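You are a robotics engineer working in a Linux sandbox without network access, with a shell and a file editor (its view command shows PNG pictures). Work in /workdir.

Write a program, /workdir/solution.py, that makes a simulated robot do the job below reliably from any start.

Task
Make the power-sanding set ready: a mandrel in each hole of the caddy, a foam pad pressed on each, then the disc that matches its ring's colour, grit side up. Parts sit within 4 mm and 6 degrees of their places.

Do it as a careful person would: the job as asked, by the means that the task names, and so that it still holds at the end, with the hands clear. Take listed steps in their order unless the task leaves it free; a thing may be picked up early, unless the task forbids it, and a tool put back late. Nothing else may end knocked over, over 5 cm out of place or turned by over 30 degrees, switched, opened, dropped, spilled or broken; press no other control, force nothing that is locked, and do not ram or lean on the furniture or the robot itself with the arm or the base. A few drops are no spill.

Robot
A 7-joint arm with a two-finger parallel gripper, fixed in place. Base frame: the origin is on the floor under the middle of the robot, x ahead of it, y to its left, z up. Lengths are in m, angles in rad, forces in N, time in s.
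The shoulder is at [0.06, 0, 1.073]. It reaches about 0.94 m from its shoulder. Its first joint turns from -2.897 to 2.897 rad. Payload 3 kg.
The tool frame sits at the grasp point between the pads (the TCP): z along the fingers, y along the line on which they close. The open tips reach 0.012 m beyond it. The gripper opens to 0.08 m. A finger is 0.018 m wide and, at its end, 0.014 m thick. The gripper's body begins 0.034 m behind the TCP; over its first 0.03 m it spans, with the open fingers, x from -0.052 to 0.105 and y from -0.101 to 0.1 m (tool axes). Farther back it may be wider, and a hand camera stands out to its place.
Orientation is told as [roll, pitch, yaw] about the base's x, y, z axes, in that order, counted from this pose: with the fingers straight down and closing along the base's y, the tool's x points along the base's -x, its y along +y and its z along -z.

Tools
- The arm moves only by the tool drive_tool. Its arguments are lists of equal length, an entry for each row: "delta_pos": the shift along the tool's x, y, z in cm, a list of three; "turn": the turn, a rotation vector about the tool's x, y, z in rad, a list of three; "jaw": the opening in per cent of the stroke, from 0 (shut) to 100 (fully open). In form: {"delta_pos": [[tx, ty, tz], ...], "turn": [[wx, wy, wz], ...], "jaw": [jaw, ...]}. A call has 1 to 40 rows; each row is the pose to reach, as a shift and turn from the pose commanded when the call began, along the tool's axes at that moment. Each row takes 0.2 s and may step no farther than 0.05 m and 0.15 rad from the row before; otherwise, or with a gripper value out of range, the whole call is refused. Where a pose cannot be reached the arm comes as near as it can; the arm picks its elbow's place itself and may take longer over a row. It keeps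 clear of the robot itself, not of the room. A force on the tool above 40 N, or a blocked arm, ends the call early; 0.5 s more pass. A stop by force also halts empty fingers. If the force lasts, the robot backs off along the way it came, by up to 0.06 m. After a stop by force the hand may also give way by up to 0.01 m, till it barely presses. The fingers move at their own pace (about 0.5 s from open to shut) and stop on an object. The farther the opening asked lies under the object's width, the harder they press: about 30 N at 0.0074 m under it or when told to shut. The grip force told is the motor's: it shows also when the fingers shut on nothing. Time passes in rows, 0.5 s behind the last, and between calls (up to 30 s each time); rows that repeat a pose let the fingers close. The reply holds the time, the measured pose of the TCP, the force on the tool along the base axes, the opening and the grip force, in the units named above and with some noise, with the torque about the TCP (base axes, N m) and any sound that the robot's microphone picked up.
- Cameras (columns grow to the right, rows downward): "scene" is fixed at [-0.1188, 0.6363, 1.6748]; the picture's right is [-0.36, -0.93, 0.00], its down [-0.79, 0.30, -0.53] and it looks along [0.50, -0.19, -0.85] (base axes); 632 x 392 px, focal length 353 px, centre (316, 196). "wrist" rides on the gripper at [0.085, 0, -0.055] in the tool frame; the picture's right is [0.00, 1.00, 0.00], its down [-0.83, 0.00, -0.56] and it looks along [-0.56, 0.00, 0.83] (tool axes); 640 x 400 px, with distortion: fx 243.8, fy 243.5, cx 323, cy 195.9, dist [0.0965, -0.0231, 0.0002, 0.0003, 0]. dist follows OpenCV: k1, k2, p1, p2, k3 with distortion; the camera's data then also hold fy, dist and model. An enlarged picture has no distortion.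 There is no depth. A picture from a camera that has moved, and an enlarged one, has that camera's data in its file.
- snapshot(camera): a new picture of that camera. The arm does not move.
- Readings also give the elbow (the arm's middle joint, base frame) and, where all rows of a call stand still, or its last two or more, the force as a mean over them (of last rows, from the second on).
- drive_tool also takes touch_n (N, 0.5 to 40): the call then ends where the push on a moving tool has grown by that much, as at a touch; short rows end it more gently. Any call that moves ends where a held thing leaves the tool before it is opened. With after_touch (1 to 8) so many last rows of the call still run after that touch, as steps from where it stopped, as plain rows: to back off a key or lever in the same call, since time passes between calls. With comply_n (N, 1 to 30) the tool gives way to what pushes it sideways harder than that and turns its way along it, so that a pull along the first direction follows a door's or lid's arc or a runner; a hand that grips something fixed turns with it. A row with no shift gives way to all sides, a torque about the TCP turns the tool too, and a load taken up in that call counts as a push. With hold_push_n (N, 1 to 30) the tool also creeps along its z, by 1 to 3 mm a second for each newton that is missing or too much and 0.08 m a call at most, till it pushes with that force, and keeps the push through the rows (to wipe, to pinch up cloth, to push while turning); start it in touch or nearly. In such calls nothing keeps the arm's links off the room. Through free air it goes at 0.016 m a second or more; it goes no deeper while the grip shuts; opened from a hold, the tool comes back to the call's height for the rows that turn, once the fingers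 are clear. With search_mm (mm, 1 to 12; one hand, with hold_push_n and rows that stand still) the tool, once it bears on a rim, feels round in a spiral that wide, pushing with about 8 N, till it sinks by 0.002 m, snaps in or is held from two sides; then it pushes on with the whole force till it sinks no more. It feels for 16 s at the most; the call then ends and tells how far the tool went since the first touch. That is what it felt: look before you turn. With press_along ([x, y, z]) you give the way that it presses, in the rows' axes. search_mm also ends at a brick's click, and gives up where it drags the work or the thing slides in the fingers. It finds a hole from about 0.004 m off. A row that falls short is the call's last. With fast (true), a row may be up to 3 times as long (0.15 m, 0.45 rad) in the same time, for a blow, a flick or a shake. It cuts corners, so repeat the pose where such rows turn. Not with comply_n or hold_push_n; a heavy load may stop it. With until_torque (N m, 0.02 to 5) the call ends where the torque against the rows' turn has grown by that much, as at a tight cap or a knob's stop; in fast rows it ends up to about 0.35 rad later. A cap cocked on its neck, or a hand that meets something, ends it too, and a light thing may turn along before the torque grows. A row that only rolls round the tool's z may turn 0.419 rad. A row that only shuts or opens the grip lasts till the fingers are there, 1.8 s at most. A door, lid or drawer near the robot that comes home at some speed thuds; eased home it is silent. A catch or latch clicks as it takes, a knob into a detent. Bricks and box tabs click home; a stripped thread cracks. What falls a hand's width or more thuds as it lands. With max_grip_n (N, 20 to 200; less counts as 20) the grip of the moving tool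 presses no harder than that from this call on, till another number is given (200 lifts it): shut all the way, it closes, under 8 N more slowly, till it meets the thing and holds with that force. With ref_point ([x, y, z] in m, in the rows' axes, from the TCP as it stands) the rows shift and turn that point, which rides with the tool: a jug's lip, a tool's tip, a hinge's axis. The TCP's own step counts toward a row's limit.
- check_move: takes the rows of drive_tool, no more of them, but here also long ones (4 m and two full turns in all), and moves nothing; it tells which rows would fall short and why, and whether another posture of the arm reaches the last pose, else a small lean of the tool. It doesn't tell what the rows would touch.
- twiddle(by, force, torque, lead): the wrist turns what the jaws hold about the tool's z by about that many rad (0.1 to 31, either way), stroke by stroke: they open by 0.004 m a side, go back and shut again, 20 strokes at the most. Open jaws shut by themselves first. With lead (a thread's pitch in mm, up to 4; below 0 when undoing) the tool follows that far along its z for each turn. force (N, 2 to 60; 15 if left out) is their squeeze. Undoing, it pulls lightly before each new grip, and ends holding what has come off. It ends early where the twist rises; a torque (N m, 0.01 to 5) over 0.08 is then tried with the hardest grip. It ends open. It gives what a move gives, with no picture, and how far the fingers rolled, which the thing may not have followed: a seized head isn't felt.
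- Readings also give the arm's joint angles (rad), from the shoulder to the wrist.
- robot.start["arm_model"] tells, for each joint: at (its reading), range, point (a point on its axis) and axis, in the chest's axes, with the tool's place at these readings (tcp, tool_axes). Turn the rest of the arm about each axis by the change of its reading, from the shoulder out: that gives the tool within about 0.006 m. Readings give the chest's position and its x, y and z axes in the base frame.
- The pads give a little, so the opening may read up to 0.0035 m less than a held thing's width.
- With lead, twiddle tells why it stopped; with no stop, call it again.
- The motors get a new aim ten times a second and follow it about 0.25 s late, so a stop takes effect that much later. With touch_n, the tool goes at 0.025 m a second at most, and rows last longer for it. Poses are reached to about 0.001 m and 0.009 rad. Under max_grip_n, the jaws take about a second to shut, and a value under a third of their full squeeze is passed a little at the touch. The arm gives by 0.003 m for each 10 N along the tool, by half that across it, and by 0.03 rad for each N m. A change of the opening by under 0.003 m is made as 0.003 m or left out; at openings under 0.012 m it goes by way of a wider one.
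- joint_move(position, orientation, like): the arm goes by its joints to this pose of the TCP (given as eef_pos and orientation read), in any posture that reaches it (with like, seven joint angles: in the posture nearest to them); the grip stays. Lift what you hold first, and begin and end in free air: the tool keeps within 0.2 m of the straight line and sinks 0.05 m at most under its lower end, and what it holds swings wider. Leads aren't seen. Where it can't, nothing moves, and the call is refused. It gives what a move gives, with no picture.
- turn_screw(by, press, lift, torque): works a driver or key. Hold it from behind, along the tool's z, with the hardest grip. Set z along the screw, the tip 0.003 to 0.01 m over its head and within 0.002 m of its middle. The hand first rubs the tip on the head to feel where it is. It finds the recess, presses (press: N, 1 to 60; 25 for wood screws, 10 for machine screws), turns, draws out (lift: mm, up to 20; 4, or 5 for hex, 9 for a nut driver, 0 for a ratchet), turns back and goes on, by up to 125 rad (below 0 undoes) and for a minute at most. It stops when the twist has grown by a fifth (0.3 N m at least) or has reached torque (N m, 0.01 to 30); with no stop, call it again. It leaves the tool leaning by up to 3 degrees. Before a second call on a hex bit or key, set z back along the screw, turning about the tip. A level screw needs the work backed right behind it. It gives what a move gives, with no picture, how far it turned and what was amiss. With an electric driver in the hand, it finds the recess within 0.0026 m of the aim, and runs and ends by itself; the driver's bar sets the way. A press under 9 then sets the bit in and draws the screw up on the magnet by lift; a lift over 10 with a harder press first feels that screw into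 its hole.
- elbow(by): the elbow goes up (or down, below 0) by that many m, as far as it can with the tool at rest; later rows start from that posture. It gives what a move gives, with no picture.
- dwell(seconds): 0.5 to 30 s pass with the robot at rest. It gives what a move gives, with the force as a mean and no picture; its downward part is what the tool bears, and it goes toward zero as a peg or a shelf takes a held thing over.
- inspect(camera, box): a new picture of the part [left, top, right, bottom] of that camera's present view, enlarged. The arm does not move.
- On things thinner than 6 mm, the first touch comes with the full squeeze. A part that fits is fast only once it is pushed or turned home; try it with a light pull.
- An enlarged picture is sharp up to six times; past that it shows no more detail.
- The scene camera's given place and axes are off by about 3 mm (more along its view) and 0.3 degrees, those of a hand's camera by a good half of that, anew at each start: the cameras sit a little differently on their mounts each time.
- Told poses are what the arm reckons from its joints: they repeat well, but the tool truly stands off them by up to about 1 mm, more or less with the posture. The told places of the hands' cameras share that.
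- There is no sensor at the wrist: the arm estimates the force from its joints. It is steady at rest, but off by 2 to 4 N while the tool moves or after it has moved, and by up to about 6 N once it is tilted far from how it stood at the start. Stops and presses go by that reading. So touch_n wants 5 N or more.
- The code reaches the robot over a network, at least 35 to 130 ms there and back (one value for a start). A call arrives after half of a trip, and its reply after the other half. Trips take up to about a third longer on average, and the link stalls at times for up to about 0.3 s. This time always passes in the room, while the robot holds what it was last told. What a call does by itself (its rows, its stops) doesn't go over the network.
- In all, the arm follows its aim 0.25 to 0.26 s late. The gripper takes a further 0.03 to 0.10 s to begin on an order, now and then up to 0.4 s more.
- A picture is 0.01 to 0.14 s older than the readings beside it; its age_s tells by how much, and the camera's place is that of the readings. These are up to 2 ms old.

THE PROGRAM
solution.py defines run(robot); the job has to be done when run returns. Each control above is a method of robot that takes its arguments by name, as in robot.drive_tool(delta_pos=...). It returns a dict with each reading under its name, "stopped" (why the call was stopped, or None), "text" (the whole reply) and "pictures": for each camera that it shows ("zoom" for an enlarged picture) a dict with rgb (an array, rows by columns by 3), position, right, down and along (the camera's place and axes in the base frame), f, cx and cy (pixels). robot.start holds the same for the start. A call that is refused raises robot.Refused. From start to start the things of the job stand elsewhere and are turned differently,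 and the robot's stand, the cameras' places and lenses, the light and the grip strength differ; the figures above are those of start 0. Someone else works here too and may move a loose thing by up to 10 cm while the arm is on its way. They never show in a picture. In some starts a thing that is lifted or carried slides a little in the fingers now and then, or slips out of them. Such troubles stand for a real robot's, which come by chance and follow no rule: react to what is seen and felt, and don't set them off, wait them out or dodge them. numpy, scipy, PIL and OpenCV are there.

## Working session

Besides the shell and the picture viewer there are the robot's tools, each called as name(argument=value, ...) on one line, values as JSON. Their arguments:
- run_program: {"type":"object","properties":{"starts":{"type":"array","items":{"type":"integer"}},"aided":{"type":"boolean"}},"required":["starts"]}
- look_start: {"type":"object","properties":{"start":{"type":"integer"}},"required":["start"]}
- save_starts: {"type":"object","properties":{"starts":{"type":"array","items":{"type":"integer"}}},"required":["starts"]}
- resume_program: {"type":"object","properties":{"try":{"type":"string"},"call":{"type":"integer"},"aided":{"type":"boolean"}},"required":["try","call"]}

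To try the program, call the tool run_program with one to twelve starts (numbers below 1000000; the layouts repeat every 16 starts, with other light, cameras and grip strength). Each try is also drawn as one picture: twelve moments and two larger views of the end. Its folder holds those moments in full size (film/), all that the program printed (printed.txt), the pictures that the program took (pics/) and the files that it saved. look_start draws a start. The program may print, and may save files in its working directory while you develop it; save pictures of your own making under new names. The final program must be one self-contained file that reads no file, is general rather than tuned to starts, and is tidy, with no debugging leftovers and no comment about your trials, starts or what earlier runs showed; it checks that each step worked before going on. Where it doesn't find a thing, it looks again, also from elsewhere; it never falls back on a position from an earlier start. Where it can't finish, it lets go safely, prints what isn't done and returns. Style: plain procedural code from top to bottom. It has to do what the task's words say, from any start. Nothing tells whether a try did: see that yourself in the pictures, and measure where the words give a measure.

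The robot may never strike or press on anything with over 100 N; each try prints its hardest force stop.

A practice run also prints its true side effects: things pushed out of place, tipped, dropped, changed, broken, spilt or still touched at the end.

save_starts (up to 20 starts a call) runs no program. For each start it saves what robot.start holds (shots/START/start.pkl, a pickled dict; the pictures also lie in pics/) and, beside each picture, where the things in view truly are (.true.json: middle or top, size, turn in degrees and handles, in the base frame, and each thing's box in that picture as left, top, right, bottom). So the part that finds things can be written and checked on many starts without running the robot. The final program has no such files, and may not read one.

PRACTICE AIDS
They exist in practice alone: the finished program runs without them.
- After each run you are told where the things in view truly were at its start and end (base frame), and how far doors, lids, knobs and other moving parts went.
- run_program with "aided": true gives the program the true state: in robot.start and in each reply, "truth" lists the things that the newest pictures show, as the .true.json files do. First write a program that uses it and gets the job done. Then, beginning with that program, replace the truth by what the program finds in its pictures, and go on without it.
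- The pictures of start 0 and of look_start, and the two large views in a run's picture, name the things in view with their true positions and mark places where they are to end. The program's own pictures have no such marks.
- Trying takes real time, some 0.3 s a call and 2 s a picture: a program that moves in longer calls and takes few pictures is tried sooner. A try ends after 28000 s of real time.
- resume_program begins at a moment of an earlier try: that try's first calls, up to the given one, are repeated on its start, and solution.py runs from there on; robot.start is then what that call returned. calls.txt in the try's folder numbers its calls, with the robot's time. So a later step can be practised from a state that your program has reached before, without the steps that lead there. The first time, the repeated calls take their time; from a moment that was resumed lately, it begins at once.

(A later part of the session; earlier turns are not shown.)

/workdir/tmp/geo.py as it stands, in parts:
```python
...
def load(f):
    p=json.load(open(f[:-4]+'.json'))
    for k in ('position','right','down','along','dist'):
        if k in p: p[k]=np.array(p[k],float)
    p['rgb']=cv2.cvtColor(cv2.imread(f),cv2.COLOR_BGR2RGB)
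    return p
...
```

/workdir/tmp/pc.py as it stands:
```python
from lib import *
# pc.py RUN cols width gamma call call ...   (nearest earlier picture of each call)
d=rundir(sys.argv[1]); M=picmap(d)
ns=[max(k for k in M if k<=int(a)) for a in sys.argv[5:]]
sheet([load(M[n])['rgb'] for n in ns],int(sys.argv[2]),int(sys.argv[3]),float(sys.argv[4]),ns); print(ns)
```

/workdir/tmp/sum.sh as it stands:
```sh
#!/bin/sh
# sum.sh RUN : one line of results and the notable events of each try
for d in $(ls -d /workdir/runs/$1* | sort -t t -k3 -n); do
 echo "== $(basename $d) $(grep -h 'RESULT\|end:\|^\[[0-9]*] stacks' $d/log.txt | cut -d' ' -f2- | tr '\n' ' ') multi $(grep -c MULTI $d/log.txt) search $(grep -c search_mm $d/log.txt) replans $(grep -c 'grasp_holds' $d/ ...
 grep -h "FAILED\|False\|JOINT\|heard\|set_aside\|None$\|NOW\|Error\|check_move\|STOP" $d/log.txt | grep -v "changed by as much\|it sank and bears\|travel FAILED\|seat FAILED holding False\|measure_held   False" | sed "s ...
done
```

run_program(starts=[316,317,318,319,320,321,322,323,324,325,326,327], aided=true)

```text
start 316: the program ran to its end; ended at 789 s after 713 calls; force stops 0; side effects: none; picture: runs/046_start316/film.png
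truly, at the start (base frame, m): mandrel caddy middle [0.39, 0.399, 0.758], turned -47.0 degrees; sanding mandrel middle [0.201, 0.603, 0.772], turned -172.0 degrees; foam pad middle [0.466, 0.199, 0.755], turned 165.0 degrees; abrasive disc middle [0.708, 0.298, 0.76], turned -44.0 degrees; sanding mandrel middle [0.159, 0.451, 0.763], turned 178.0 degrees; foam pad middle [0.558, 0.12, 0.755], turned -108.0 degrees; abrasive disc middle [0.596, 0.3, 0.76], turned -44.0 degrees; sanding mandrel middle [0.122, 0.704, 0.763], turned 36.0 degrees; foam pad middle [0.615, 0.04, 0.755], turned 129.0 degrees; abrasive disc middle [0.767, 0.241, 0.76], turned -44.0 degrees; sanding mandrel middle [0.285, 0.576, 0.772], turned -44.0 degrees; foam pad middle [0.525, 0.269, 0.755], turned -57.0 degrees; abrasive disc middle [0.715, 0.187, 0.76], turned -44.0 degrees; sanding mandrel middle [0.195, 0.775, 0.763], turned -124.0 degrees; foam pad middle [0.603, 0.189, 0.755], turned -44.0 degrees; abrasive disc middle [0.655, 0.243, 0.76], turned -44.0 degrees
truly, at the end (base frame, m): mandrel caddy middle [0.391, 0.399, 0.758], turned -47.0 degrees; sanding mandrel middle [0.309, 0.433, 0.776], turned 175.0 degrees; foam pad middle [0.43, 0.436, 0.805], turned -176.0 degrees; abrasive disc middle [0.376, 0.495, 0.814], turned -14.0 degrees; sanding mandrel middle [0.484, 0.377, 0.776], turned 141.0 degrees; foam pad middle [0.309, 0.434, 0.805], turned -82.0 degrees; abrasive disc middle [0.43, 0.438, 0.813], turned -21.0 degrees; sanding mandrel middle [0.363, 0.374, 0.776], turned 66.0 degrees; foam pad middle [0.417, 0.316, 0.805], turned 132.0 degrees; abrasive disc middle [0.485, 0.378, 0.814], turned -21.0 degrees; sanding mandrel middle [0.43, 0.436, 0.776], turned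 -67.0 degrees; foam pad middle [0.375, 0.496, 0.805], turned -43.0 degrees; abrasive disc middle [0.309, 0.433, 0.813], turned 2.0 degrees; sanding mandrel middle [0.417, 0.315, 0.776], turned 177.0 degrees; foam pad middle [0.485, 0.379, 0.805], turned -22.0 degrees; abrasive disc middle [0.364, 0.375, 0.814], turned -14.0 degrees

start 317: the program ran to its end; ended at 1101 s after 784 calls; force stops 0; side effects: none; picture: runs/046_start317/film.png
truly, at the start (base frame, m): mandrel caddy middle [0.452, 0.45, 0.758], turned 39.0 degrees; sanding mandrel middle [0.256, 0.827, 0.763], turned 115.0 degrees; foam pad middle [0.511, 0.19, 0.755], turned 144.0 degrees; abrasive disc middle [0.755, 0.32, 0.76], turned -45.0 degrees; sanding mandrel middle [0.198, 0.469, 0.763], turned 151.0 degrees; foam pad middle [0.616, 0.129, 0.755], turned -109.0 degrees; abrasive disc middle [0.643, 0.324, 0.76], turned -45.0 degrees; sanding mandrel middle [0.151, 0.731, 0.763], turned -158.0 degrees; foam pad middle [0.658, 0.055, 0.755], turned -149.0 degrees; abrasive disc middle [0.813, 0.262, 0.76], turned -45.0 degrees; sanding mandrel middle [0.284, 0.497, 0.763], turned 144.0 degrees; foam pad middle [0.544, 0.28, 0.755], turned 24.0 degrees; abrasive disc middle [0.759, 0.208, 0.76], turned -45.0 degrees; sanding mandrel middle [0.095, 0.66, 0.763], turned 74.0 degrees; foam pad middle [0.697, 0.165, 0.755], turned 108.0 degrees; abrasive disc middle [0.701, 0.266, 0.76], turned -45.0 degrees
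truly, at the end (base frame, m): mandrel caddy middle [0.452, 0.45, 0.758], turned 39.0 degrees; sanding mandrel middle [0.48, 0.542, 0.776], turned 79.0 degrees; foam pad middle [0.538, 0.471, 0.805], turned 158.0 degrees; abrasive disc middle [0.355, 0.442, 0.814], turned -15.0 degrees; sanding mandrel middle [0.418, 0.492, 0.776], turned 76.0 degrees; foam pad middle [0.417, 0.494, 0.805], turned -106.0 degrees; abrasive disc middle [0.417, 0.493, 0.814], turned -22.0 degrees; sanding mandrel middle [0.476, 0.421, 0.776], turned 174.0 degrees; foam pad middle [0.355, 0.443, 0.805], turned -173.0 degrees; abrasive disc middle [0.478, 0.542, 0.813], turned -37.0 degrees; sanding mandrel middle [0.538, 0.471, 0.776], turned 122.0 degrees; foam pad middle [0.478, 0.542, 0.805], turned 42.0 degrees; abrasive disc middle [0.759, 0.208, 0.76], turned -45.0 degrees; sanding mandrel middle [0.355, 0.442, 0.776], turned 37.0 degrees; foam pad middle [0.475, 0.422, 0.805], turned 138.0 degrees; abrasive disc middle [0.475, 0.422, 0.814], turned -37.0 degrees
Not done: the blue ring lacks its mandrel, pad, disc.

start 318: the program ran to its end; ended at 947 s after 794 calls; force stops 0; side effects: none; picture: runs/046_start318/film.png
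truly, at the start (base frame, m): mandrel caddy middle [0.676, 0.028, 0.758], turned -88.0 degrees; sanding mandrel middle [0.589, 0.447, 0.763], turned 105.0 degrees; foam pad middle [0.515, -0.137, 0.752], turned -41.0 degrees; abrasive disc middle [0.81, -0.258, 0.76], turned -90.0 degrees; sanding mandrel middle [0.622, 0.211, 0.772], turned -4.0 degrees; foam pad middle [0.539, -0.415, 0.746], turned 106.0 degrees; abrasive disc middle [0.734, -0.176, 0.76], turned -90.0 degrees; sanding mandrel middle [0.702, 0.345, 0.772], turned -90.0 degrees; foam pad middle [0.582, -0.34, 0.755], turned -90.0 degrees; abrasive disc middle [0.81, -0.34, 0.76], turned -90.0 degrees; sanding mandrel middle [0.533, 0.238, 0.763], turned -126.0 degrees; foam pad middle [0.658, -0.176, 0.755], turned -90.0 degrees; abrasive disc middle [0.734, -0.34, 0.76], turned -90.0 degrees; sanding mandrel middle [0.697, 0.442, 0.763], turned -127.0 degrees; foam pad middle [0.721, -0.416, 0.746], turned -76.0 degrees; abrasive disc middle [0.734, -0.258, 0.76], turned -90.0 degrees
truly, at the end (base frame, m): mandrel caddy middle [0.676, 0.028, 0.758], turned -88.0 degrees; sanding mandrel middle [0.641, -0.053, 0.776], turned 55.0 degrees; foam pad middle [0.73, 0.031, 0.805], turned 7.0 degrees; abrasive disc middle [0.728, 0.111, 0.813], turned -67.0 degrees; sanding mandrel middle [0.734, -0.05, 0.776], turned -26.0 degrees; foam pad middle [0.639, 0.027, 0.805], turned 144.0 degrees; abrasive disc middle [0.732, 0.031, 0.814], turned -82.0 degrees; sanding mandrel middle [0.635, 0.107, 0.776], turned -135.0 degrees; foam pad middle [0.636, 0.107, 0.805], turned -47.0 degrees; abrasive disc middle [0.735, -0.048, 0.814], turned -90.0 degrees; sanding mandrel middle [0.73, 0.03, 0.776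], turned -145.0 degrees; foam pad middle [0.734, -0.048, 0.805], turned -74.0 degrees; abrasive disc middle [0.636, 0.107, 0.814], turned -71.0 degrees; sanding mandrel middle [0.638, 0.027, 0.776], turned 35.0 degrees; foam pad middle [0.727, 0.111, 0.805], turned -30.0 degrees; abrasive disc middle [0.639, 0.026, 0.814], turned -83.0 degrees

start 319: the program ran to its end; ended at 1072 s after 845 calls; force stops 0; side effects: none; picture: runs/046_start319/film.png
truly, at the start (base frame, m): mandrel caddy middle [0.625, -0.059, 0.758], turned -177.0 degrees; sanding mandrel middle [0.541, 0.36, 0.763], turned -111.0 degrees; foam pad middle [0.471, -0.251, 0.753], turned -47.0 degrees; abrasive disc middle [0.76, -0.358, 0.76], turned -90.0 degrees; sanding mandrel middle [0.48, 0.197, 0.763], turned 95.0 degrees; foam pad middle [0.532, -0.358, 0.755], turned -90.0 degrees; abrasive disc middle [0.684, -0.276, 0.76], turned -90.0 degrees; sanding mandrel middle [0.66, 0.227, 0.772], turned -93.0 degrees; foam pad middle [0.465, -0.483, 0.752], turned 111.0 degrees; abrasive disc middle [0.76, -0.44, 0.76], turned -90.0 degrees; sanding mandrel middle [0.611, 0.098, 0.772], turned 102.0 degrees; foam pad middle [0.608, -0.276, 0.755], turned -90.0 degrees; abrasive disc middle [0.684, -0.44, 0.76], turned -90.0 degrees; sanding mandrel middle [0.719, 0.341, 0.763], turned -173.0 degrees; foam pad middle [0.608, -0.358, 0.755], turned -90.0 degrees; abrasive disc middle [0.684, -0.358, 0.76], turned -90.0 degrees
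truly, at the end (base frame, m): mandrel caddy middle [0.625, -0.059, 0.758], turned -177.0 degrees; sanding mandrel middle [0.548, -0.117, 0.776], turned -164.0 degrees; foam pad middle [0.709, -0.109, 0.805], turned -29.0 degrees; abrasive disc middle [0.708, -0.11, 0.813], turned -90.0 degrees; sanding mandrel middle [0.628, -0.113, 0.776], turned 57.0 degrees; foam pad middle [0.625, -0.021, 0.805], turned -43.0 degrees; abrasive disc middle [0.628, -0.113, 0.814], turned -76.0 degrees; sanding mandrel middle [0.704, -0.018, 0.776], turned -114.0 degrees; foam pad middle [0.545, -0.024, 0.805], turned 163.0 degrees; abrasive disc middle [0.548, -0.118, 0.814], turned -157.0 degrees; sanding mandrel middle [0.708, -0.11, 0.776], turned 87.0 degrees; foam pad middle [0.704, -0.018, 0.805], turned -75.0 degrees; abrasive disc middle [0.704, -0.018, 0.814], turned -67.0 degrees; sanding mandrel middle [0.624, -0.022, 0.776], turned 155.0 degrees; foam pad middle [0.628, -0.114, 0.805], turned -73.0 degrees; abrasive disc middle [0.625, -0.022, 0.814], turned -90.0 degrees

start 320: the program ran to its end; ended at 972 s after 780 calls; force stops 0; side effects: none; picture: runs/046_start320/film.png
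truly, at the start (base frame, m): mandrel caddy middle [0.469, 0.53, 0.758], turned -45.0 degrees; sanding mandrel middle [0.178, 0.798, 0.763], turned 35.0 degrees; foam pad middle [0.464, 0.301, 0.751], turned -124.0 degrees; abrasive disc middle [0.755, 0.39, 0.76], turned -45.0 degrees; sanding mandrel middle [0.307, 0.619, 0.772], turned -126.0 degrees; foam pad middle [0.594, 0.229, 0.755], turned -45.0 degrees; abrasive disc middle [0.643, 0.395, 0.76], turned -45.0 degrees; sanding mandrel middle [0.101, 0.711, 0.763], turned -108.0 degrees; foam pad middle [0.652, 0.171, 0.755], turned -45.0 degrees; abrasive disc middle [0.813, 0.332, 0.76], turned -45.0 degrees; sanding mandrel middle [0.258, 0.49, 0.763], turned -148.0 degrees; foam pad middle [0.535, 0.266, 0.755], turned 130.0 degrees; abrasive disc middle [0.759, 0.279, 0.76], turned -45.0 degrees; sanding mandrel middle [0.269, 0.784, 0.772], turned -50.0 degrees; foam pad middle [0.648, 0.283, 0.755], turned -45.0 degrees; abrasive disc middle [0.701, 0.337, 0.76], turned -45.0 degrees
truly, at the end (base frame, m): mandrel caddy middle [0.469, 0.531, 0.758], turned -45.0 degrees; sanding mandrel middle [0.564, 0.512, 0.776], turned -40.0 degrees; foam pad middle [0.508, 0.569, 0.805], turned -94.0 degrees; abrasive disc middle [0.451, 0.625, 0.814], turned -45.0 degrees; sanding mandrel middle [0.451, 0.626, 0.776], turned -135.0 degrees; foam pad middle [0.442, 0.505, 0.805], turned -31.0 degrees; abrasive disc middle [0.508, 0.569, 0.814], turned -45.0 degrees; sanding mandrel middle [0.442, 0.504, 0.776], turned -146.0 degrees; foam pad middle [0.499, 0.448, 0.805], turned 15.0 degrees; abrasive disc middle [0.564, 0.512, 0.814], turned -45.0 degrees; sanding mandrel middle [0.386, 0.56, 0.776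], turned -156.0 degrees; foam pad middle [0.565, 0.512, 0.805], turned 153.0 degrees; abrasive disc middle [0.386, 0.561, 0.814], turned -15.0 degrees; sanding mandrel middle [0.507, 0.569, 0.776], turned -93.0 degrees; foam pad middle [0.386, 0.561, 0.805], turned -13.0 degrees; abrasive disc middle [0.442, 0.504, 0.814], turned -23.0 degrees

start 321: the program ran to its end; ended at 805 s after 720 calls; force stops 0; side effects: none; picture: runs/046_start321/film.png
truly, at the start (base frame, m): mandrel caddy middle [0.43, 0.32, 0.758], turned -45.0 degrees; sanding mandrel middle [0.285, 0.557, 0.772], turned -155.0 degrees; foam pad middle [0.549, 0.171, 0.755], turned 5.0 degrees; abrasive disc middle [0.72, 0.214, 0.76], turned -45.0 degrees; foam pad middle [0.52, 0.019, 0.755], turned -169.0 degrees; abrasive disc middle [0.608, 0.218, 0.76], turned -45.0 degrees; sanding mandrel middle [0.103, 0.603, 0.763], turned -69.0 degrees; foam pad middle [0.624, -0.1, 0.746], turned -41.0 degrees; abrasive disc middle [0.778, 0.156, 0.76], turned -45.0 degrees; sanding mandrel middle [0.326, 0.484, 0.772], turned -59.0 degrees; foam pad middle [0.419, 0.13, 0.746], turned -59.0 degrees; abrasive disc middle [0.724, 0.102, 0.76], turned -45.0 degrees; sanding mandrel middle [0.184, 0.647, 0.763], turned -152.0 degrees; foam pad middle [0.612, 0.106, 0.755], turned -45.0 degrees; abrasive disc middle [0.666, 0.16, 0.76], turned -45.0 degrees; sanding mandrel middle [0.339, 0.654, 0.763], turned 158.0 degrees
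truly, at the end (base frame, m): mandrel caddy middle [0.43, 0.32, 0.758], turned -45.0 degrees; sanding mandrel middle [0.468, 0.358, 0.776], turned 158.0 degrees; foam pad middle [0.468, 0.358, 0.805], turned 27.0 degrees; abrasive disc middle [0.412, 0.415, 0.814], turned -15.0 degrees; sanding mandrel middle [0.412, 0.415, 0.776], turned 171.0 degrees; foam pad middle [0.403, 0.293, 0.805], turned -80.0 degrees; abrasive disc middle [0.469, 0.358, 0.813], turned -23.0 degrees; sanding mandrel middle [0.403, 0.293, 0.776], turned -137.0 degrees; foam pad middle [0.525, 0.302, 0.805], turned 4.0 degrees; abrasive disc middle [0.525, 0.301, 0.813], turned -8.0 degrees; sanding mandrel middle [0.525, 0.302, 0.776], turned -89.0 degrees; foam pad middle [0.461, 0.237, 0.805], turned 0.0 degrees; abrasive disc middle [0.347, 0.35, 0.814], turned -22.0 degrees; sanding mandrel middle [0.346, 0.35, 0.776], turned -174.0 degrees; foam pad middle [0.347, 0.352, 0.805], turned 23.0 degrees; abrasive disc middle [0.403, 0.293, 0.814], turned -23.0 degrees

start 322: the program ran to its end; ended at 834 s after 734 calls; force stops 0; side effects: none; picture: runs/046_start322/film.png
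truly, at the start (base frame, m): mandrel caddy middle [0.514, 0.403, 0.758], turned 45.0 degrees; sanding mandrel middle [0.203, 0.636, 0.763], turned 25.0 degrees; foam pad middle [0.526, 0.169, 0.746], turned 57.0 degrees; abrasive disc middle [0.826, 0.249, 0.76], turned -45.0 degrees; sanding mandrel middle [0.225, 0.436, 0.763], turned 73.0 degrees; foam pad middle [0.676, 0.057, 0.755], turned 22.0 degrees; abrasive disc middle [0.714, 0.253, 0.76], turned -45.0 degrees; sanding mandrel middle [0.326, 0.746, 0.763], turned -84.0 degrees; foam pad middle [0.726, -0.047, 0.752], turned 26.0 degrees; abrasive disc middle [0.884, 0.191, 0.76], turned -45.0 degrees; sanding mandrel middle [0.331, 0.345, 0.763], turned -37.0 degrees; foam pad middle [0.597, 0.202, 0.754], turned -142.0 degrees; abrasive disc middle [0.83, 0.138, 0.76], turned -45.0 degrees; sanding mandrel middle [0.376, 0.656, 0.772], turned -45.0 degrees; foam pad middle [0.718, 0.142, 0.755], turned -45.0 degrees; abrasive disc middle [0.772, 0.195, 0.76], turned -45.0 degrees
truly, at the end (base frame, m): mandrel caddy middle [0.514, 0.403, 0.758], turned 45.0 degrees; sanding mandrel middle [0.485, 0.319, 0.776], turned -14.0 degrees; foam pad middle [0.532, 0.498, 0.805], turned 81.0 degrees; abrasive disc middle [0.42, 0.386, 0.814], turned -45.0 degrees; sanding mandrel middle [0.476, 0.441, 0.776], turned 44.0 degrees; foam pad middle [0.486, 0.32, 0.805], turned 46.0 degrees; abrasive disc middle [0.476, 0.443, 0.813], turned -22.0 degrees; sanding mandrel middle [0.42, 0.385, 0.776], turned -91.0 degrees; foam pad middle [0.598, 0.433, 0.805], turned 72.0 degrees; abrasive disc middle [0.533, 0.496, 0.814], turned -31.0 degrees; sanding mandrel middle [0.533, 0.498, 0.776], turned -36.0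 degrees; foam pad middle [0.541, 0.376, 0.805], turned -119.0 degrees; abrasive disc middle [0.485, 0.32, 0.814], turned -21.0 degrees; sanding mandrel middle [0.541, 0.376, 0.776], turned -76.0 degrees; foam pad middle [0.476, 0.443, 0.805], turned -46.0 degrees; abrasive disc middle [0.541, 0.376, 0.814], turned -45.0 degrees

start 323: the program ran to its end; ended at 824 s after 721 calls; force stops 0; side effects: none; picture: runs/046_start323/film.png
truly, at the start (base frame, m): mandrel caddy middle [0.417, 0.497, 0.758], turned 46.0 degrees; sanding mandrel middle [0.06, 0.686, 0.763], turned 163.0 degrees; foam pad middle [0.501, 0.252, 0.755], turned -45.0 degrees; abrasive disc middle [0.72, 0.355, 0.76], turned -45.0 degrees; sanding mandrel middle [0.237, 0.538, 0.772], turned 13.0 degrees; foam pad middle [0.522, 0.16, 0.755], turned 17.0 degrees; abrasive disc middle [0.608, 0.359, 0.76], turned -45.0 degrees; sanding mandrel middle [0.138, 0.758, 0.763], turned -31.0 degrees; foam pad middle [0.844, 0.257, 0.746], turned 39.0 degrees; abrasive disc middle [0.778, 0.297, 0.76], turned -45.0 degrees; sanding mandrel middle [0.206, 0.454, 0.763], turned -61.0 degrees; foam pad middle [0.602, 0.101, 0.755], turned -98.0 degrees; abrasive disc middle [0.724, 0.244, 0.76], turned -45.0 degrees; sanding mandrel middle [0.266, 0.814, 0.772], turned 108.0 degrees; foam pad middle [0.612, 0.248, 0.755], turned -45.0 degrees; abrasive disc middle [0.666, 0.301, 0.76], turned -45.0 degrees
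truly, at the end (base frame, m): mandrel caddy middle [0.417, 0.498, 0.758], turned 46.0 degrees; foam pad middle [0.499, 0.529, 0.805], turned -23.0 degrees; abrasive disc middle [0.322, 0.477, 0.814], turned -30.0 degrees; sanding mandrel middle [0.378, 0.535, 0.776], turned -17.0 degrees; foam pad middle [0.445, 0.473, 0.805], turned 55.0 degrees; abrasive disc middle [0.378, 0.535, 0.814], turned -46.0 degrees; foam pad middle [0.433, 0.592, 0.805], turned 78.0 degrees; abrasive disc middle [0.433, 0.592, 0.813], turned -7.0 degrees; sanding mandrel middle [0.445, 0.471, 0.776], turned -62.0 degrees; abrasive disc middle [0.389, 0.415, 0.814], turned -7.0 degrees; sanding mandrel middle [0.5, 0.529, 0.776], turned 76.0 degrees; foam pad middle [0.378, 0.536, 0.805], turned -45.0 degrees; abrasive disc middle [0.444, 0.471, 0.813], turned -30.0 degrees; sanding mandrel middle [0.433, 0.593, 0.776], turned 134.0 degrees; abrasive disc middle [0.499, 0.528, 0.814], turned -30.0 degrees

start 324: the program ran to its end; ended at 880 s after 746 calls; force stops 0; side effects: none; picture: runs/046_start324/film.png
truly, at the start (base frame, m): mandrel caddy middle [0.479, 0.303, 0.758], turned 140.0 degrees; sanding mandrel middle [0.314, 0.728, 0.763], turned -10.0 degrees; foam pad middle [0.569, 0.103, 0.754], turned 38.0 degrees; abrasive disc middle [0.826, 0.249, 0.76], turned -45.0 degrees; sanding mandrel middle [0.387, 0.509, 0.772], turned 156.0 degrees; foam pad middle [0.665, 0.088, 0.755], turned -45.0 degrees; abrasive disc middle [0.714, 0.253, 0.76], turned -45.0 degrees; sanding mandrel middle [0.257, 0.649, 0.763], turned -58.0 degrees; foam pad middle [0.724, -0.066, 0.746], turned 150.0 degrees; abrasive disc middle [0.884, 0.191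, 0.76], turned -45.0 degrees; sanding mandrel middle [0.175, 0.488, 0.763], turned -70.0 degrees; foam pad middle [0.684, 0.0, 0.755], turned -51.0 degrees; abrasive disc middle [0.83, 0.138, 0.76], turned -45.0 degrees; sanding mandrel middle [0.398, 0.669, 0.772], turned -44.0 degrees; foam pad middle [0.718, 0.142, 0.755], turned -45.0 degrees; abrasive disc middle [0.772, 0.195, 0.76], turned -45.0 degrees
truly, at the end (base frame, m): mandrel caddy middle [0.479, 0.303, 0.758], turned 140.0 degrees; sanding mandrel middle [0.445, 0.262, 0.776], turned -69.0 degrees; foam pad middle [0.505, 0.333, 0.805], turned 105.0 degrees; abrasive disc middle [0.507, 0.21, 0.814], turned -68.0 degrees; sanding mandrel middle [0.565, 0.28, 0.776], turned 124.0 degrees; foam pad middle [0.443, 0.384, 0.805], turned 30.0 degrees; abrasive disc middle [0.445, 0.263, 0.814], turned -45.0 degrees; sanding mandrel middle [0.383, 0.313, 0.776], turned 119.0 degrees; foam pad middle [0.564, 0.282, 0.805], turned -174.0 degrees; abrasive disc middle [0.383, 0.314, 0.814], turned -75.0 degrees; sanding mandrel middle [0.443, 0.384, 0.776], turned -115.0 degrees; foam pad middle [0.384, 0.314, 0.805], turned 8.0 degrees; abrasive disc middle [0.564, 0.28, 0.814], turned -30.0 degrees; sanding mandrel middle [0.506, 0.21, 0.776], turned -86.0 degrees; foam pad middle [0.507, 0.211, 0.805], turned -35.0 degrees; abrasive disc middle [0.505, 0.332, 0.814], turned -15.0 degrees

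start 325: the program ran to its end; ended at 781 s after 717 calls; force stops 0; side effects: none; picture: runs/046_start325/film.png
truly, at the start (base frame, m): mandrel caddy middle [0.394, 0.28, 0.758], turned -149.0 degrees; sanding mandrel middle [0.091, 0.592, 0.763], turned 165.0 degrees; foam pad middle [0.498, 0.053, 0.755], turned 71.0 degrees; abrasive disc middle [0.739, 0.2, 0.76], turned -47.0 degrees; sanding mandrel middle [0.091, 0.474, 0.772], turned 119.0 degrees; foam pad middle [0.594, -0.019, 0.755], turned 36.0 degrees; abrasive disc middle [0.627, 0.208, 0.76], turned -47.0 degrees; sanding mandrel middle [0.169, 0.667, 0.763], turned -49.0 degrees; foam pad middle [0.651, -0.075, 0.751], turned -109.0 degrees; abrasive disc middle [0.794, 0.139, 0.76], turned -47.0 degrees; sanding mandrel middle [0.274, 0.478, 0.772], turned -49.0 degrees; foam pad middle [0.571, 0.156, 0.755], turned -47.0 degrees; abrasive disc middle [0.739, 0.088, 0.76], turned -47.0 degrees; sanding mandrel middle [0.239, 0.577, 0.772], turned -105.0 degrees; foam pad middle [0.627, 0.096, 0.755], turned -47.0 degrees; abrasive disc middle [0.683, 0.148, 0.76], turned -47.0 degrees
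truly, at the end (base frame, m): mandrel caddy middle [0.394, 0.28, 0.758], turned -148.0 degrees; sanding mandrel middle [0.306, 0.27, 0.776], turned 129.0 degrees; abrasive disc middle [0.492, 0.276, 0.814], turned -32.0 degrees; sanding mandrel middle [0.423, 0.234, 0.776], turned 59.0 degrees; foam pad middle [0.354, 0.193, 0.805], turned 74.0 degrees; abrasive disc middle [0.422, 0.234, 0.814], turned -32.0 degrees; sanding mandrel middle [0.354, 0.192, 0.776], turned -102.0 degrees; foam pad middle [0.306, 0.271, 0.805], turned -154.0 degrees; abrasive disc middle [0.354, 0.192, 0.814], turned -25.0 degrees; abrasive disc middle [0.443, 0.354, 0.814], turned -10.0 degrees; sanding mandrel middle [0.374, 0.312, 0.776], turned -127.0 degrees; foam pad middle [0.375, 0.313, 0.805], turned -16.0 degrees; abrasive disc middle [0.375, 0.313, 0.814], turned -39.0 degrees; abrasive disc middle [0.306, 0.271, 0.814], turned -46.0 degrees; sanding set leaflet middle [0.622, 0.557, 0.873], turned -48.0 degrees

start 326: the program ran to its end; ended at 856 s after 723 calls; force stops 0; side effects: none; picture: runs/046_start326/film.png
truly, at the start (base frame, m): mandrel caddy middle [0.304, 0.454, 0.758], turned -127.0 degrees; sanding mandrel middle [0.059, 0.768, 0.763], turned 154.0 degrees; foam pad middle [0.412, 0.245, 0.755], turned -3.0 degrees; abrasive disc middle [0.649, 0.359, 0.76], turned -44.0 degrees; sanding mandrel middle [0.08, 0.539, 0.772], turned 144.0 degrees; foam pad middle [0.486, 0.181, 0.755], turned -16.0 degrees; abrasive disc middle [0.537, 0.361, 0.76], turned -44.0 degrees; sanding mandrel middle [0.122, 0.678, 0.772], turned -47.0 degrees; foam pad middle [0.541, 0.11, 0.755], turned -158.0 degrees; abrasive disc middle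 [0.708, 0.302, 0.76], turned -44.0 degrees; sanding mandrel middle [0.184, 0.612, 0.772], turned -47.0 degrees; foam pad middle [0.485, 0.306, 0.755], turned -44.0 degrees; abrasive disc middle [0.655, 0.247, 0.76], turned -44.0 degrees; sanding mandrel middle [0.16, 0.854, 0.763], turned 115.0 degrees; foam pad middle [0.544, 0.249, 0.755], turned -44.0 degrees; abrasive disc middle [0.596, 0.304, 0.76], turned -44.0 degrees
truly, at the end (base frame, m): mandrel caddy middle [0.304, 0.454, 0.758], turned -127.0 degrees; sanding mandrel middle [0.3, 0.358, 0.776], turned 124.0 degrees; foam pad middle [0.395, 0.487, 0.805], turned 28.0 degrees; abrasive disc middle [0.395, 0.487, 0.814], turned -36.0 degrees; sanding mandrel middle [0.348, 0.422, 0.776], turned 115.0 degrees; foam pad middle [0.348, 0.423, 0.805], turned 14.0 degrees; abrasive disc middle [0.348, 0.424, 0.814], turned -36.0 degrees; sanding mandrel middle [0.226, 0.413, 0.776], turned -70.0 degrees; foam pad middle [0.299, 0.359, 0.805], turned -114.0 degrees; abrasive disc middle [0.299, 0.359, 0.814], turned -14.0 degrees; sanding mandrel middle [0.274, 0.477, 0.776], turned -100.0 degrees; foam pad middle [0.322, 0.542, 0.805], turned -11.0 degrees; abrasive disc middle [0.322, 0.542, 0.813], turned -20.0 degrees; sanding mandrel middle [0.322, 0.541, 0.776], turned 48.0 degrees; foam pad middle [0.274, 0.478, 0.805], turned -19.0 degrees; abrasive disc middle [0.274, 0.478, 0.814], turned -14.0 degrees

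start 327: the program ran to its end; ended at 801 s after 726 calls; force stops 0; side effects: none; picture: runs/046_start327/film.png
truly, at the start (base frame, m): mandrel caddy middle [0.389, 0.352, 0.758], turned -46.0 degrees; sanding mandrel middle [0.112, 0.521, 0.772], turned -52.0 degrees; foam pad middle [0.433, 0.12, 0.755], turned 49.0 degrees; abrasive disc middle [0.684, 0.249, 0.76], turned -45.0 degrees; sanding mandrel middle [0.16, 0.394, 0.772], turned 11.0 degrees; foam pad middle [0.536, 0.077, 0.755], turned 76.0 degrees; abrasive disc middle [0.573, 0.253, 0.76], turned -45.0 degrees; sanding mandrel middle [0.021, 0.567, 0.763], turned -30.0 degrees; foam pad middle [0.633, -0.021, 0.746], turned 52.0 degrees; abrasive disc middle [0.742, 0.191, 0.76], turned -45.0 degrees; sanding mandrel middle [0.293, 0.513, 0.772], turned -33.0 degrees; foam pad middle [0.519, 0.2, 0.755], turned -45.0 degrees; abrasive disc middle [0.689, 0.137, 0.76], turned -45.0 degrees; sanding mandrel middle [0.149, 0.691, 0.763], turned -27.0 degrees; foam pad middle [0.69, 0.037, 0.746], turned 130.0 degrees; abrasive disc middle [0.631, 0.195, 0.76], turned -45.0 degrees
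truly, at the end (base frame, m): mandrel caddy middle [0.389, 0.352, 0.758], turned -46.0 degrees; sanding mandrel middle [0.306, 0.383, 0.776], turned -82.0 degrees; foam pad middle [0.428, 0.391, 0.805], turned 74.0 degrees; abrasive disc middle [0.371, 0.448, 0.814], turned -17.0 degrees; sanding mandrel middle [0.428, 0.39, 0.776], turned -11.0 degrees; foam pad middle [0.418, 0.269, 0.805], turned 92.0 degrees; abrasive disc middle [0.428, 0.391, 0.814], turned -45.0 degrees; sanding mandrel middle [0.362, 0.326, 0.776], turned -78.0 degrees; foam pad middle [0.371, 0.448, 0.805], turned 107.0 degrees; abrasive disc middle [0.483, 0.333, 0.814], turned -14.0 degrees; sanding mandrel middle [0.483, 0.332, 0.776], turned -63.0 degrees; foam pad middle [0.483, 0.334, 0.805], turned -26.0 degrees; abrasive disc middle [0.306, 0.383, 0.813], turned -37.0 degrees; sanding mandrel middle [0.417, 0.269, 0.776], turned -72.0 degrees; foam pad middle [0.361, 0.326, 0.805], turned 167.0 degrees; abrasive disc middle [0.361, 0.326, 0.814], turned -52.0 degrees
```

```bash
cd /workdir && tmp/sum.sh 046 170 14; cat tmp/lg.sh
```

```text
== 046_start316 stacks [3, 3, 3, 3, 3, 3] end: clock 789.2 cpu 63 RESULT ?21 112 121 122 1?2 12? worst 2.4 mm 0 deg  multi 5 search 0 replans 0
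== 046_start317 stacks [3, 3, 3, 0, 3, 3] end: clock 1101.4 cpu 265 RESULT 121 022 022 ??? 122 00? worst 2.3 mm 0 deg  multi 17 search 0 replans 2
[204] remeasure False black 1 views share 0.40 at [599.4, 88.4, 798.9] tilt 88.0 
[233] STOP row 3: the held thing left the tool; {} [0.4122, 0.7895, 0.7934] 0.0316
[240] remeasure False black 1 views share 0.27 at [413.6, 791.4, 786.7] tilt 0.6 
[272] remeasure False black 1 views share 0.47 at [599.0, 88.5, 800.5] tilt 88.6 
[756] remeasure False black 1 views share 0.39 at [206.9, 687.3, 766.0] tilt 76.9 
== 046_start318 stacks [3, 3, 3, 3, 3, 3] end: clock 947.3 cpu 80 RESULT ?12 012 123 011 011 0?? worst 3.1 mm 0 deg  multi 13 search 0 replans 1
[177] STOP drive_tool {'heard': 'thud, thud'} [0.6987, 0.4428, 0.8154] 0.0685
[178] remeasure False black 3 views share 0.15 at [698.6, 442.4, 787.5] tilt 0.8 
[178] reach_for False share 0.15 q [0.7, 1.1, -0.2, 1.1, 0.2, 1.0, -0.9]
[215] remeasure False black 1 views share 0.46 at [804.4, 398.0, 765.0] tilt 100.7 
[232] seat FAILED holding True at [758.1, 479.4, 776.2]
[238] set_aside at [633.5, 474.3, 819.9]
[268] remeasure False black 1 views share 0.91 at [644.7, -57.5, 779.4] tilt 61.8 ERR [18.9, -17.6, -7.8] truetilt 0
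== 046_start319 stacks [3, 3, 3, 3, 3, 3] end: clock 1071.6 cpu 133 RESULT 111 011 0?1 222 122 ?2? worst 2.3 mm 0 deg  multi 8 search 0 replans 0
[79] STOP drive_tool {'heard': 'thud'} [0.7, 0.1313, 0.8226] 0.0675
[80] remeasure False black 3 views share 0.46 at [699.7, 131.9, 794.9] tilt 0.6 
[80] reach_for False share 0.46 q [0.4, 0.7, -0.2, 1.8, 0.2, 0.7, 0.1]
[227] remeasure False black 1 views share 0.90 at [702.6, -19.5, 781.9] tilt 85.0 ERR [14.4, 16.7, 3.8] truetilt 0
[244] seat FAILED holding True at [679.0, 190.6, 794.5]
[249] set_aside at [679.3, 384.6, 821.9]
== 046_start320 stacks [3, 3, 3, 3, 3, 3] end: clock 971.6 cpu 119 RESULT 0?1 011 111 111 011 ?1? worst 1.4 mm 0 deg  multi 14 search 0 replans 1
[219] remeasure False black 1 views share 0.93 at [410.7, 536.8, 824.0] tilt 34.1 
[457] remeasure False orange 3 views share 0.20 at [650.3, 171.0, 760.5] tilt 1.2 
[457] reach_for False share 0.20 q [0.1, 0.7, 0.3, 1.8, -0.4, 0.8, -0.6]
== 046_start321 stacks [3, 3, 3, 3, 3, 3] end: clock 805.3 cpu 60 RESULT 011 001 001 121 001 11? worst 2.3 mm 0 deg  multi 12 search 0 replans 0
== 046_start322 stacks [3, 3, 3, 3, 3, 3] end: clock 834.4 cpu 57 RESULT 1?2 022 102 121 001 ?1? worst 1.9 mm 0 deg  multi 7 search 0 replans 0
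[246] remeasure False orange 4 views share 0.48 at [804.3, 3.8, 751.2] tilt 0.4 
[246] reach_for False share 0.48 q [-0.3, 0.9, 0.4, 1.3, -0.3, 1.0, -2.5]
[403] remeasure False orange 1 views share 0.23 at [541.7, 336.8, 760.5] tilt 26.4 
== 046_start323 stacks [3, 3, 3, 3, 3, 3] end: clock 823.5 cpu 87 RESULT 1?1 111 ?11 121 121 01? worst 1.6 mm 0 deg  multi 13 search 0 replans 0
[245] STOP row 4: the held thing left the tool; {} [0.8427, 0.2583, 0.756] 0.0351
[246] STOP row 2: the held thing left the tool; {} [0.8427, 0.2583, 0.756] 0.0361
[399] STOP row 4: the held thing left the tool; {} [0.6711, 0.1903, 0.764] 0.0372
== 046_start324 stacks [3, 3, 3, 3, 3, 3] end: clock 880.0 cpu 75 RESULT 022 1?2 011 111 ?22 11? worst 1.8 mm 0 deg  multi 6 search 0 replans 0
[186] STOP row 9: the held thing left the tool; {} [0.3589, 0.4591, 0.8555] 0.032
== 046_start325 stacks [3, 3, 3, 3, 3, 3] end: clock 781.4 cpu 56 RESULT ?12 0?1 111 112 011 01? worst 1.7 mm 0 deg  multi 9 search 0 replans 0
== 046_start326 stacks [3, 3, 3, 3, 3, 3] end: clock 856.3 cpu 59 RESULT ?22 123 111 011 011 0?? worst 2.7 mm 0 deg  multi 14 search 0 replans 0
== 046_start327 stacks [3, 3, 3, 3, 3, 3] end: clock 801.2 cpu 63 RESULT ?22 112 021 0?1 111 11? worst 2.1 mm 0 deg  multi 8 search 0 replans 0
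[357] remeasure False orange 3 views share 0.03 at [536.0, 76.6, 760.0] tilt 1.3 
[357] reach_for False share 0.03 q [0.4, 0.4, -0.2, 2.4, 0.3, 0.3, -1.1]
#!/bin/sh
# lg.sh RUN from to
awk -v a=$2 -v b=$3 '{n=substr($1,2,length($1)-2)+0; if(n>=a&&n<=b) print}' $(ls -d /workdir/runs/$1* | tail -1)/log.txt | sed 's/the commanded pose[^{]*//; s/stopped in row//; s/drive_tool//; s/   */ /g' | cut -c1-${4:-190}
```

View /workdir/runs/046_start317/film.png

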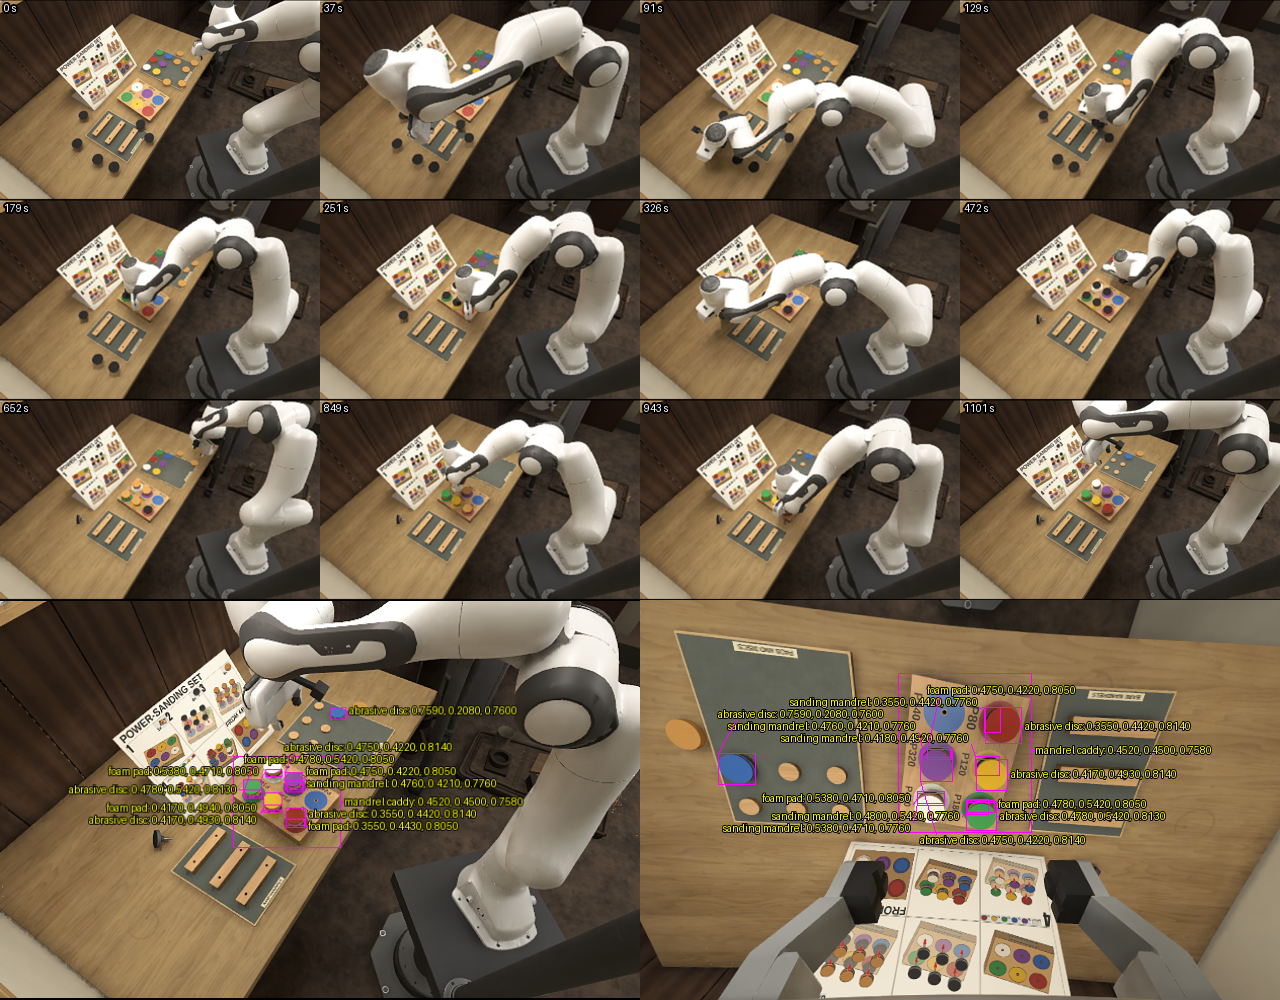

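```bash
cd /workdir && tmp/lg.sh 046_start317 195 300 170; tmp/lg.sh 046_start317 735 800 170
```

```text
[197] lower_mandrel True off [0.1, 0.7, -0.3]
[200] is_seated BIAS mandrel -0.45 0.22 -0.52 aim -0.22 -0.17 0.12 lean 0
[200] is_seated True hole 0 share 0.95 off [0.0, 0.7, -0.4] tilt 0.1 ERR [0.4, -0.2, -1.0] truetilt 0
[204] remeasure False black 1 views share 0.40 at [599.4, 88.4, 798.9] tilt 88.0 
[219] follow_caddy True share 0.79 moved 1.1
[219] survey loose [1, 6, 6] stacks [1, 1, 1, 0, 1, 1] trays 5
[224] remeasure True black 1 views share 1.00 at [413.6, 791.6, 786.5] tilt 0.7 
[224] plan_grasp mandrel black at [413.6, 791.6, 786.5] tilt 0.7 -> lean -26 yaw 167 gap 6.6 stretch 0.710 cost 1.61
[227] remeasure True black 2 views share 1.00 at [413.6, 791.5, 786.7] tilt 1.0 
[229] remeasure True black 3 views share 0.89 at [413.6, 791.4, 786.7] tilt 0.6 
[232] reach_for True share 0.89 q [1.0, 1.4, 0.5, 0.8, -0.8, 0.7, -2.6]
[233] STOP 3: the held thing left the tool; {} [0.4122, 0.7895, 0.7934] 0.0316
[240] remeasure False black 1 views share 0.27 at [413.6, 791.4, 786.7] tilt 0.6 
[252] look_round loose [0, 6, 6]
[268] follow_caddy True share 0.83 moved 0.5
[268] survey loose [1, 6, 6] stacks [1, 1, 1, 0, 1, 1] trays 5
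[272] remeasure False black 1 views share 0.47 at [599.0, 88.5, 800.5] tilt 88.6 
[282] look_round loose [0, 6, 6]
[286] remeasure True orange 1 views share 0.98 at [544.7, 280.1, 761.3] tilt 0.3 ERR [0.7, 0.0, 0.3] truetilt 0
[286] plan_grasp pad orange at [544.7, 280.1, 761.3] tilt 0.3 -> lean -18 yaw 105 gap 4.2 stretch 0.473 cost 0.85
[289] remeasure True orange 2 views share 0.93 at [544.6, 279.9, 760.9] tilt 0.7 ERR [0.5, -0.1, -0.1] truetilt 0
[291] remeasure True orange 3 views share 0.88 at [544.6, 279.8, 761.1] tilt 1.0 ERR [0.6, -0.1, 0.1] truetilt 0
[294] reach_for True share 0.98 q [0.5, 0.6, 0.0, 2.1, -0.8, 0.4, -1.1]
[299] measure_held True MULTI share 0.94 top [-0.6, 0.2, 3.1] axis [17.2, 0.0] w 37.2 f 8 ERR [0.8, -0.4, 0.3] truetilt 1
[735] look_round loose [0, 1, 1]
[751] follow_caddy True share 0.89 moved 1.1
[751] survey loose [1, 1, 1] stacks [3, 3, 3, 0, 3, 3] trays 5
[756] remeasure False black 1 views share 0.39 at [206.9, 687.3, 766.0] tilt 76.9 
[766] look_round loose [0, 1, 1]
[769] is_seated True hole 0 share 0.82 off [-1.1, 1.1, -0.1] tilt 1.0 ERR [-0.7, 0.3, -0.7] truetilt 0
[772] is_seated True hole 1 share 0.74 off [-1.3, 1.4, -0.1] tilt 1.7 ERR [-0.8, 0.1, -0.7] truetilt 0
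[775] is_seated True hole 2 share 0.66 off [-0.9, 0.4, -0.0] tilt 2.2 ERR [0.5, 0.5, 0.4] truetilt 0
[778] is_seated True hole 4 share 0.85 off [-0.5, 2.3, 0.1] tilt 0.6 ERR [0.0, 0.6, -0.5] truetilt 0
[781] is_seated True hole 5 share 0.89 off [-0.1, 1.4, 0.8] tilt 0.5 
[784] stacks [3, 3, 3, 0, 3, 3]
[784] end: clock 1101.4 cpu 265
[784] RESULT 121 022 022 ??? 122 00? worst 2.3 mm 0 deg
```

```bash
cd /workdir/tmp && python3 pc.py 046_start317 4 400 0.7 223 226 228 231 238 239 243 247 251 255 259 263
```

```text
[223, 224, 227, 231, 231, 239, 240, 245, 249, 252, 259, 262]
```

View /workdir/tmp/a.png

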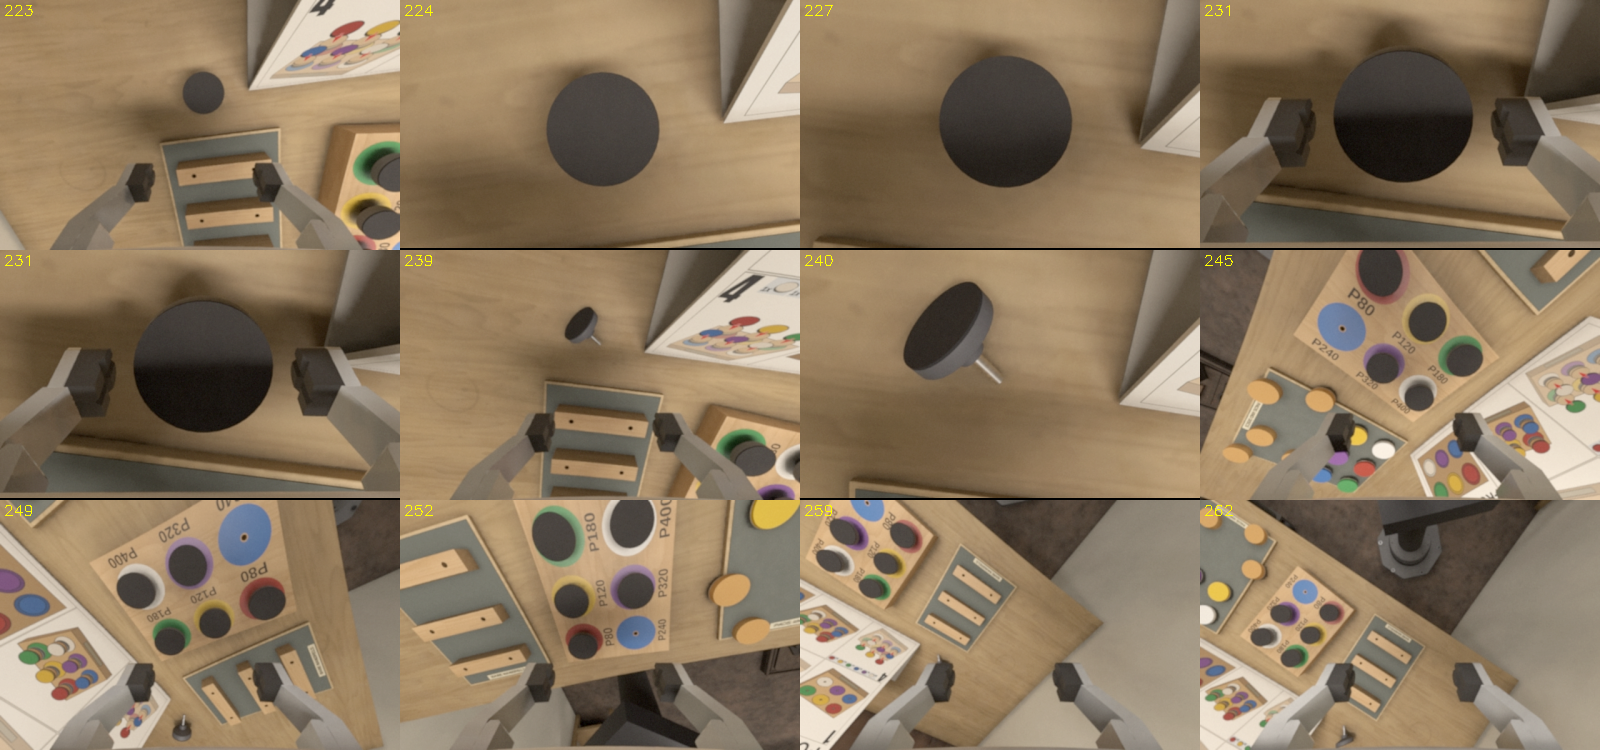

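```bash
cd /workdir && sed -n 222,256p runs/046_start317/calls.txt | tr '\n' ';'; cat tmp/pc.py; ls runs/046_start317; python3 - <<'EOF'
import json
T=json.load(open('/workdir/runs/046_start317/truth.json'))
print(T.keys())
for k in T:
    if isinstance(T[k],list):
        for t in T[k]:
            if 'mandrel' in str(t.get('name')) or 'leaf' in str(t.get('name')): print(k,t['name'],t['centre'],t.get('tilt'))
EOF
```

```text
222 308.4 s drive_tool;223 308.5 s snapshot;224 326.2 s inspect;225 326.8 s check_move;226 328.4 s drive_tool;227 328.5 s inspect;228 332.1 s drive_tool;229 332.3 s inspect;230 334.3 s drive_tool;231 334.5 s inspect;232 335.5 s drive_tool;233 336.6 s drive_tool;234 337.8 s drive_tool;235 340.8 s drive_tool;236 342.2 s drive_tool;237 342.4 s check_move;238 343.6 s drive_tool;239 343.7 s snapshot;240 347.3 s inspect;241 348.1 s check_move;242 352.7 s drive_tool;243 357.3 s drive_tool;244 358.1 s drive_tool;245 358.2 s snapshot;246 360.1 s check_move;247 364.7 s drive_tool;248 365.5 s drive_tool;249 365.6 s snapshot;250 369.1 s check_move;251 373.7 s drive_tool;252 373.9 s snapshot;253 375.5 s check_move;254 380.2 s drive_tool;255 382.8 s drive_tool;256 382.9 s snapshot;from lib import *
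# pc.py RUN cols width gamma call call ...   (nearest earlier picture of each call)
d=rundir(sys.argv[1]); M=picmap(d)
ns=[max(k for k in M if k<=int(a)) for a in sys.argv[5:]]
sheet([load(M[n])['rgb'] for n in ns],int(sys.argv[2]),int(sys.argv[3]),float(sys.argv[4]),ns); print(ns)
calls.txt
dump.pkl
film
film.png
log.txt
pics
printed.txt
solution.pyTraceback (most recent call last):
  File "<stdin>", line 2, in <module>
FileNotFoundError: [Errno 2] No such file or directory: '/workdir/runs/046_start317/truth.json'
```

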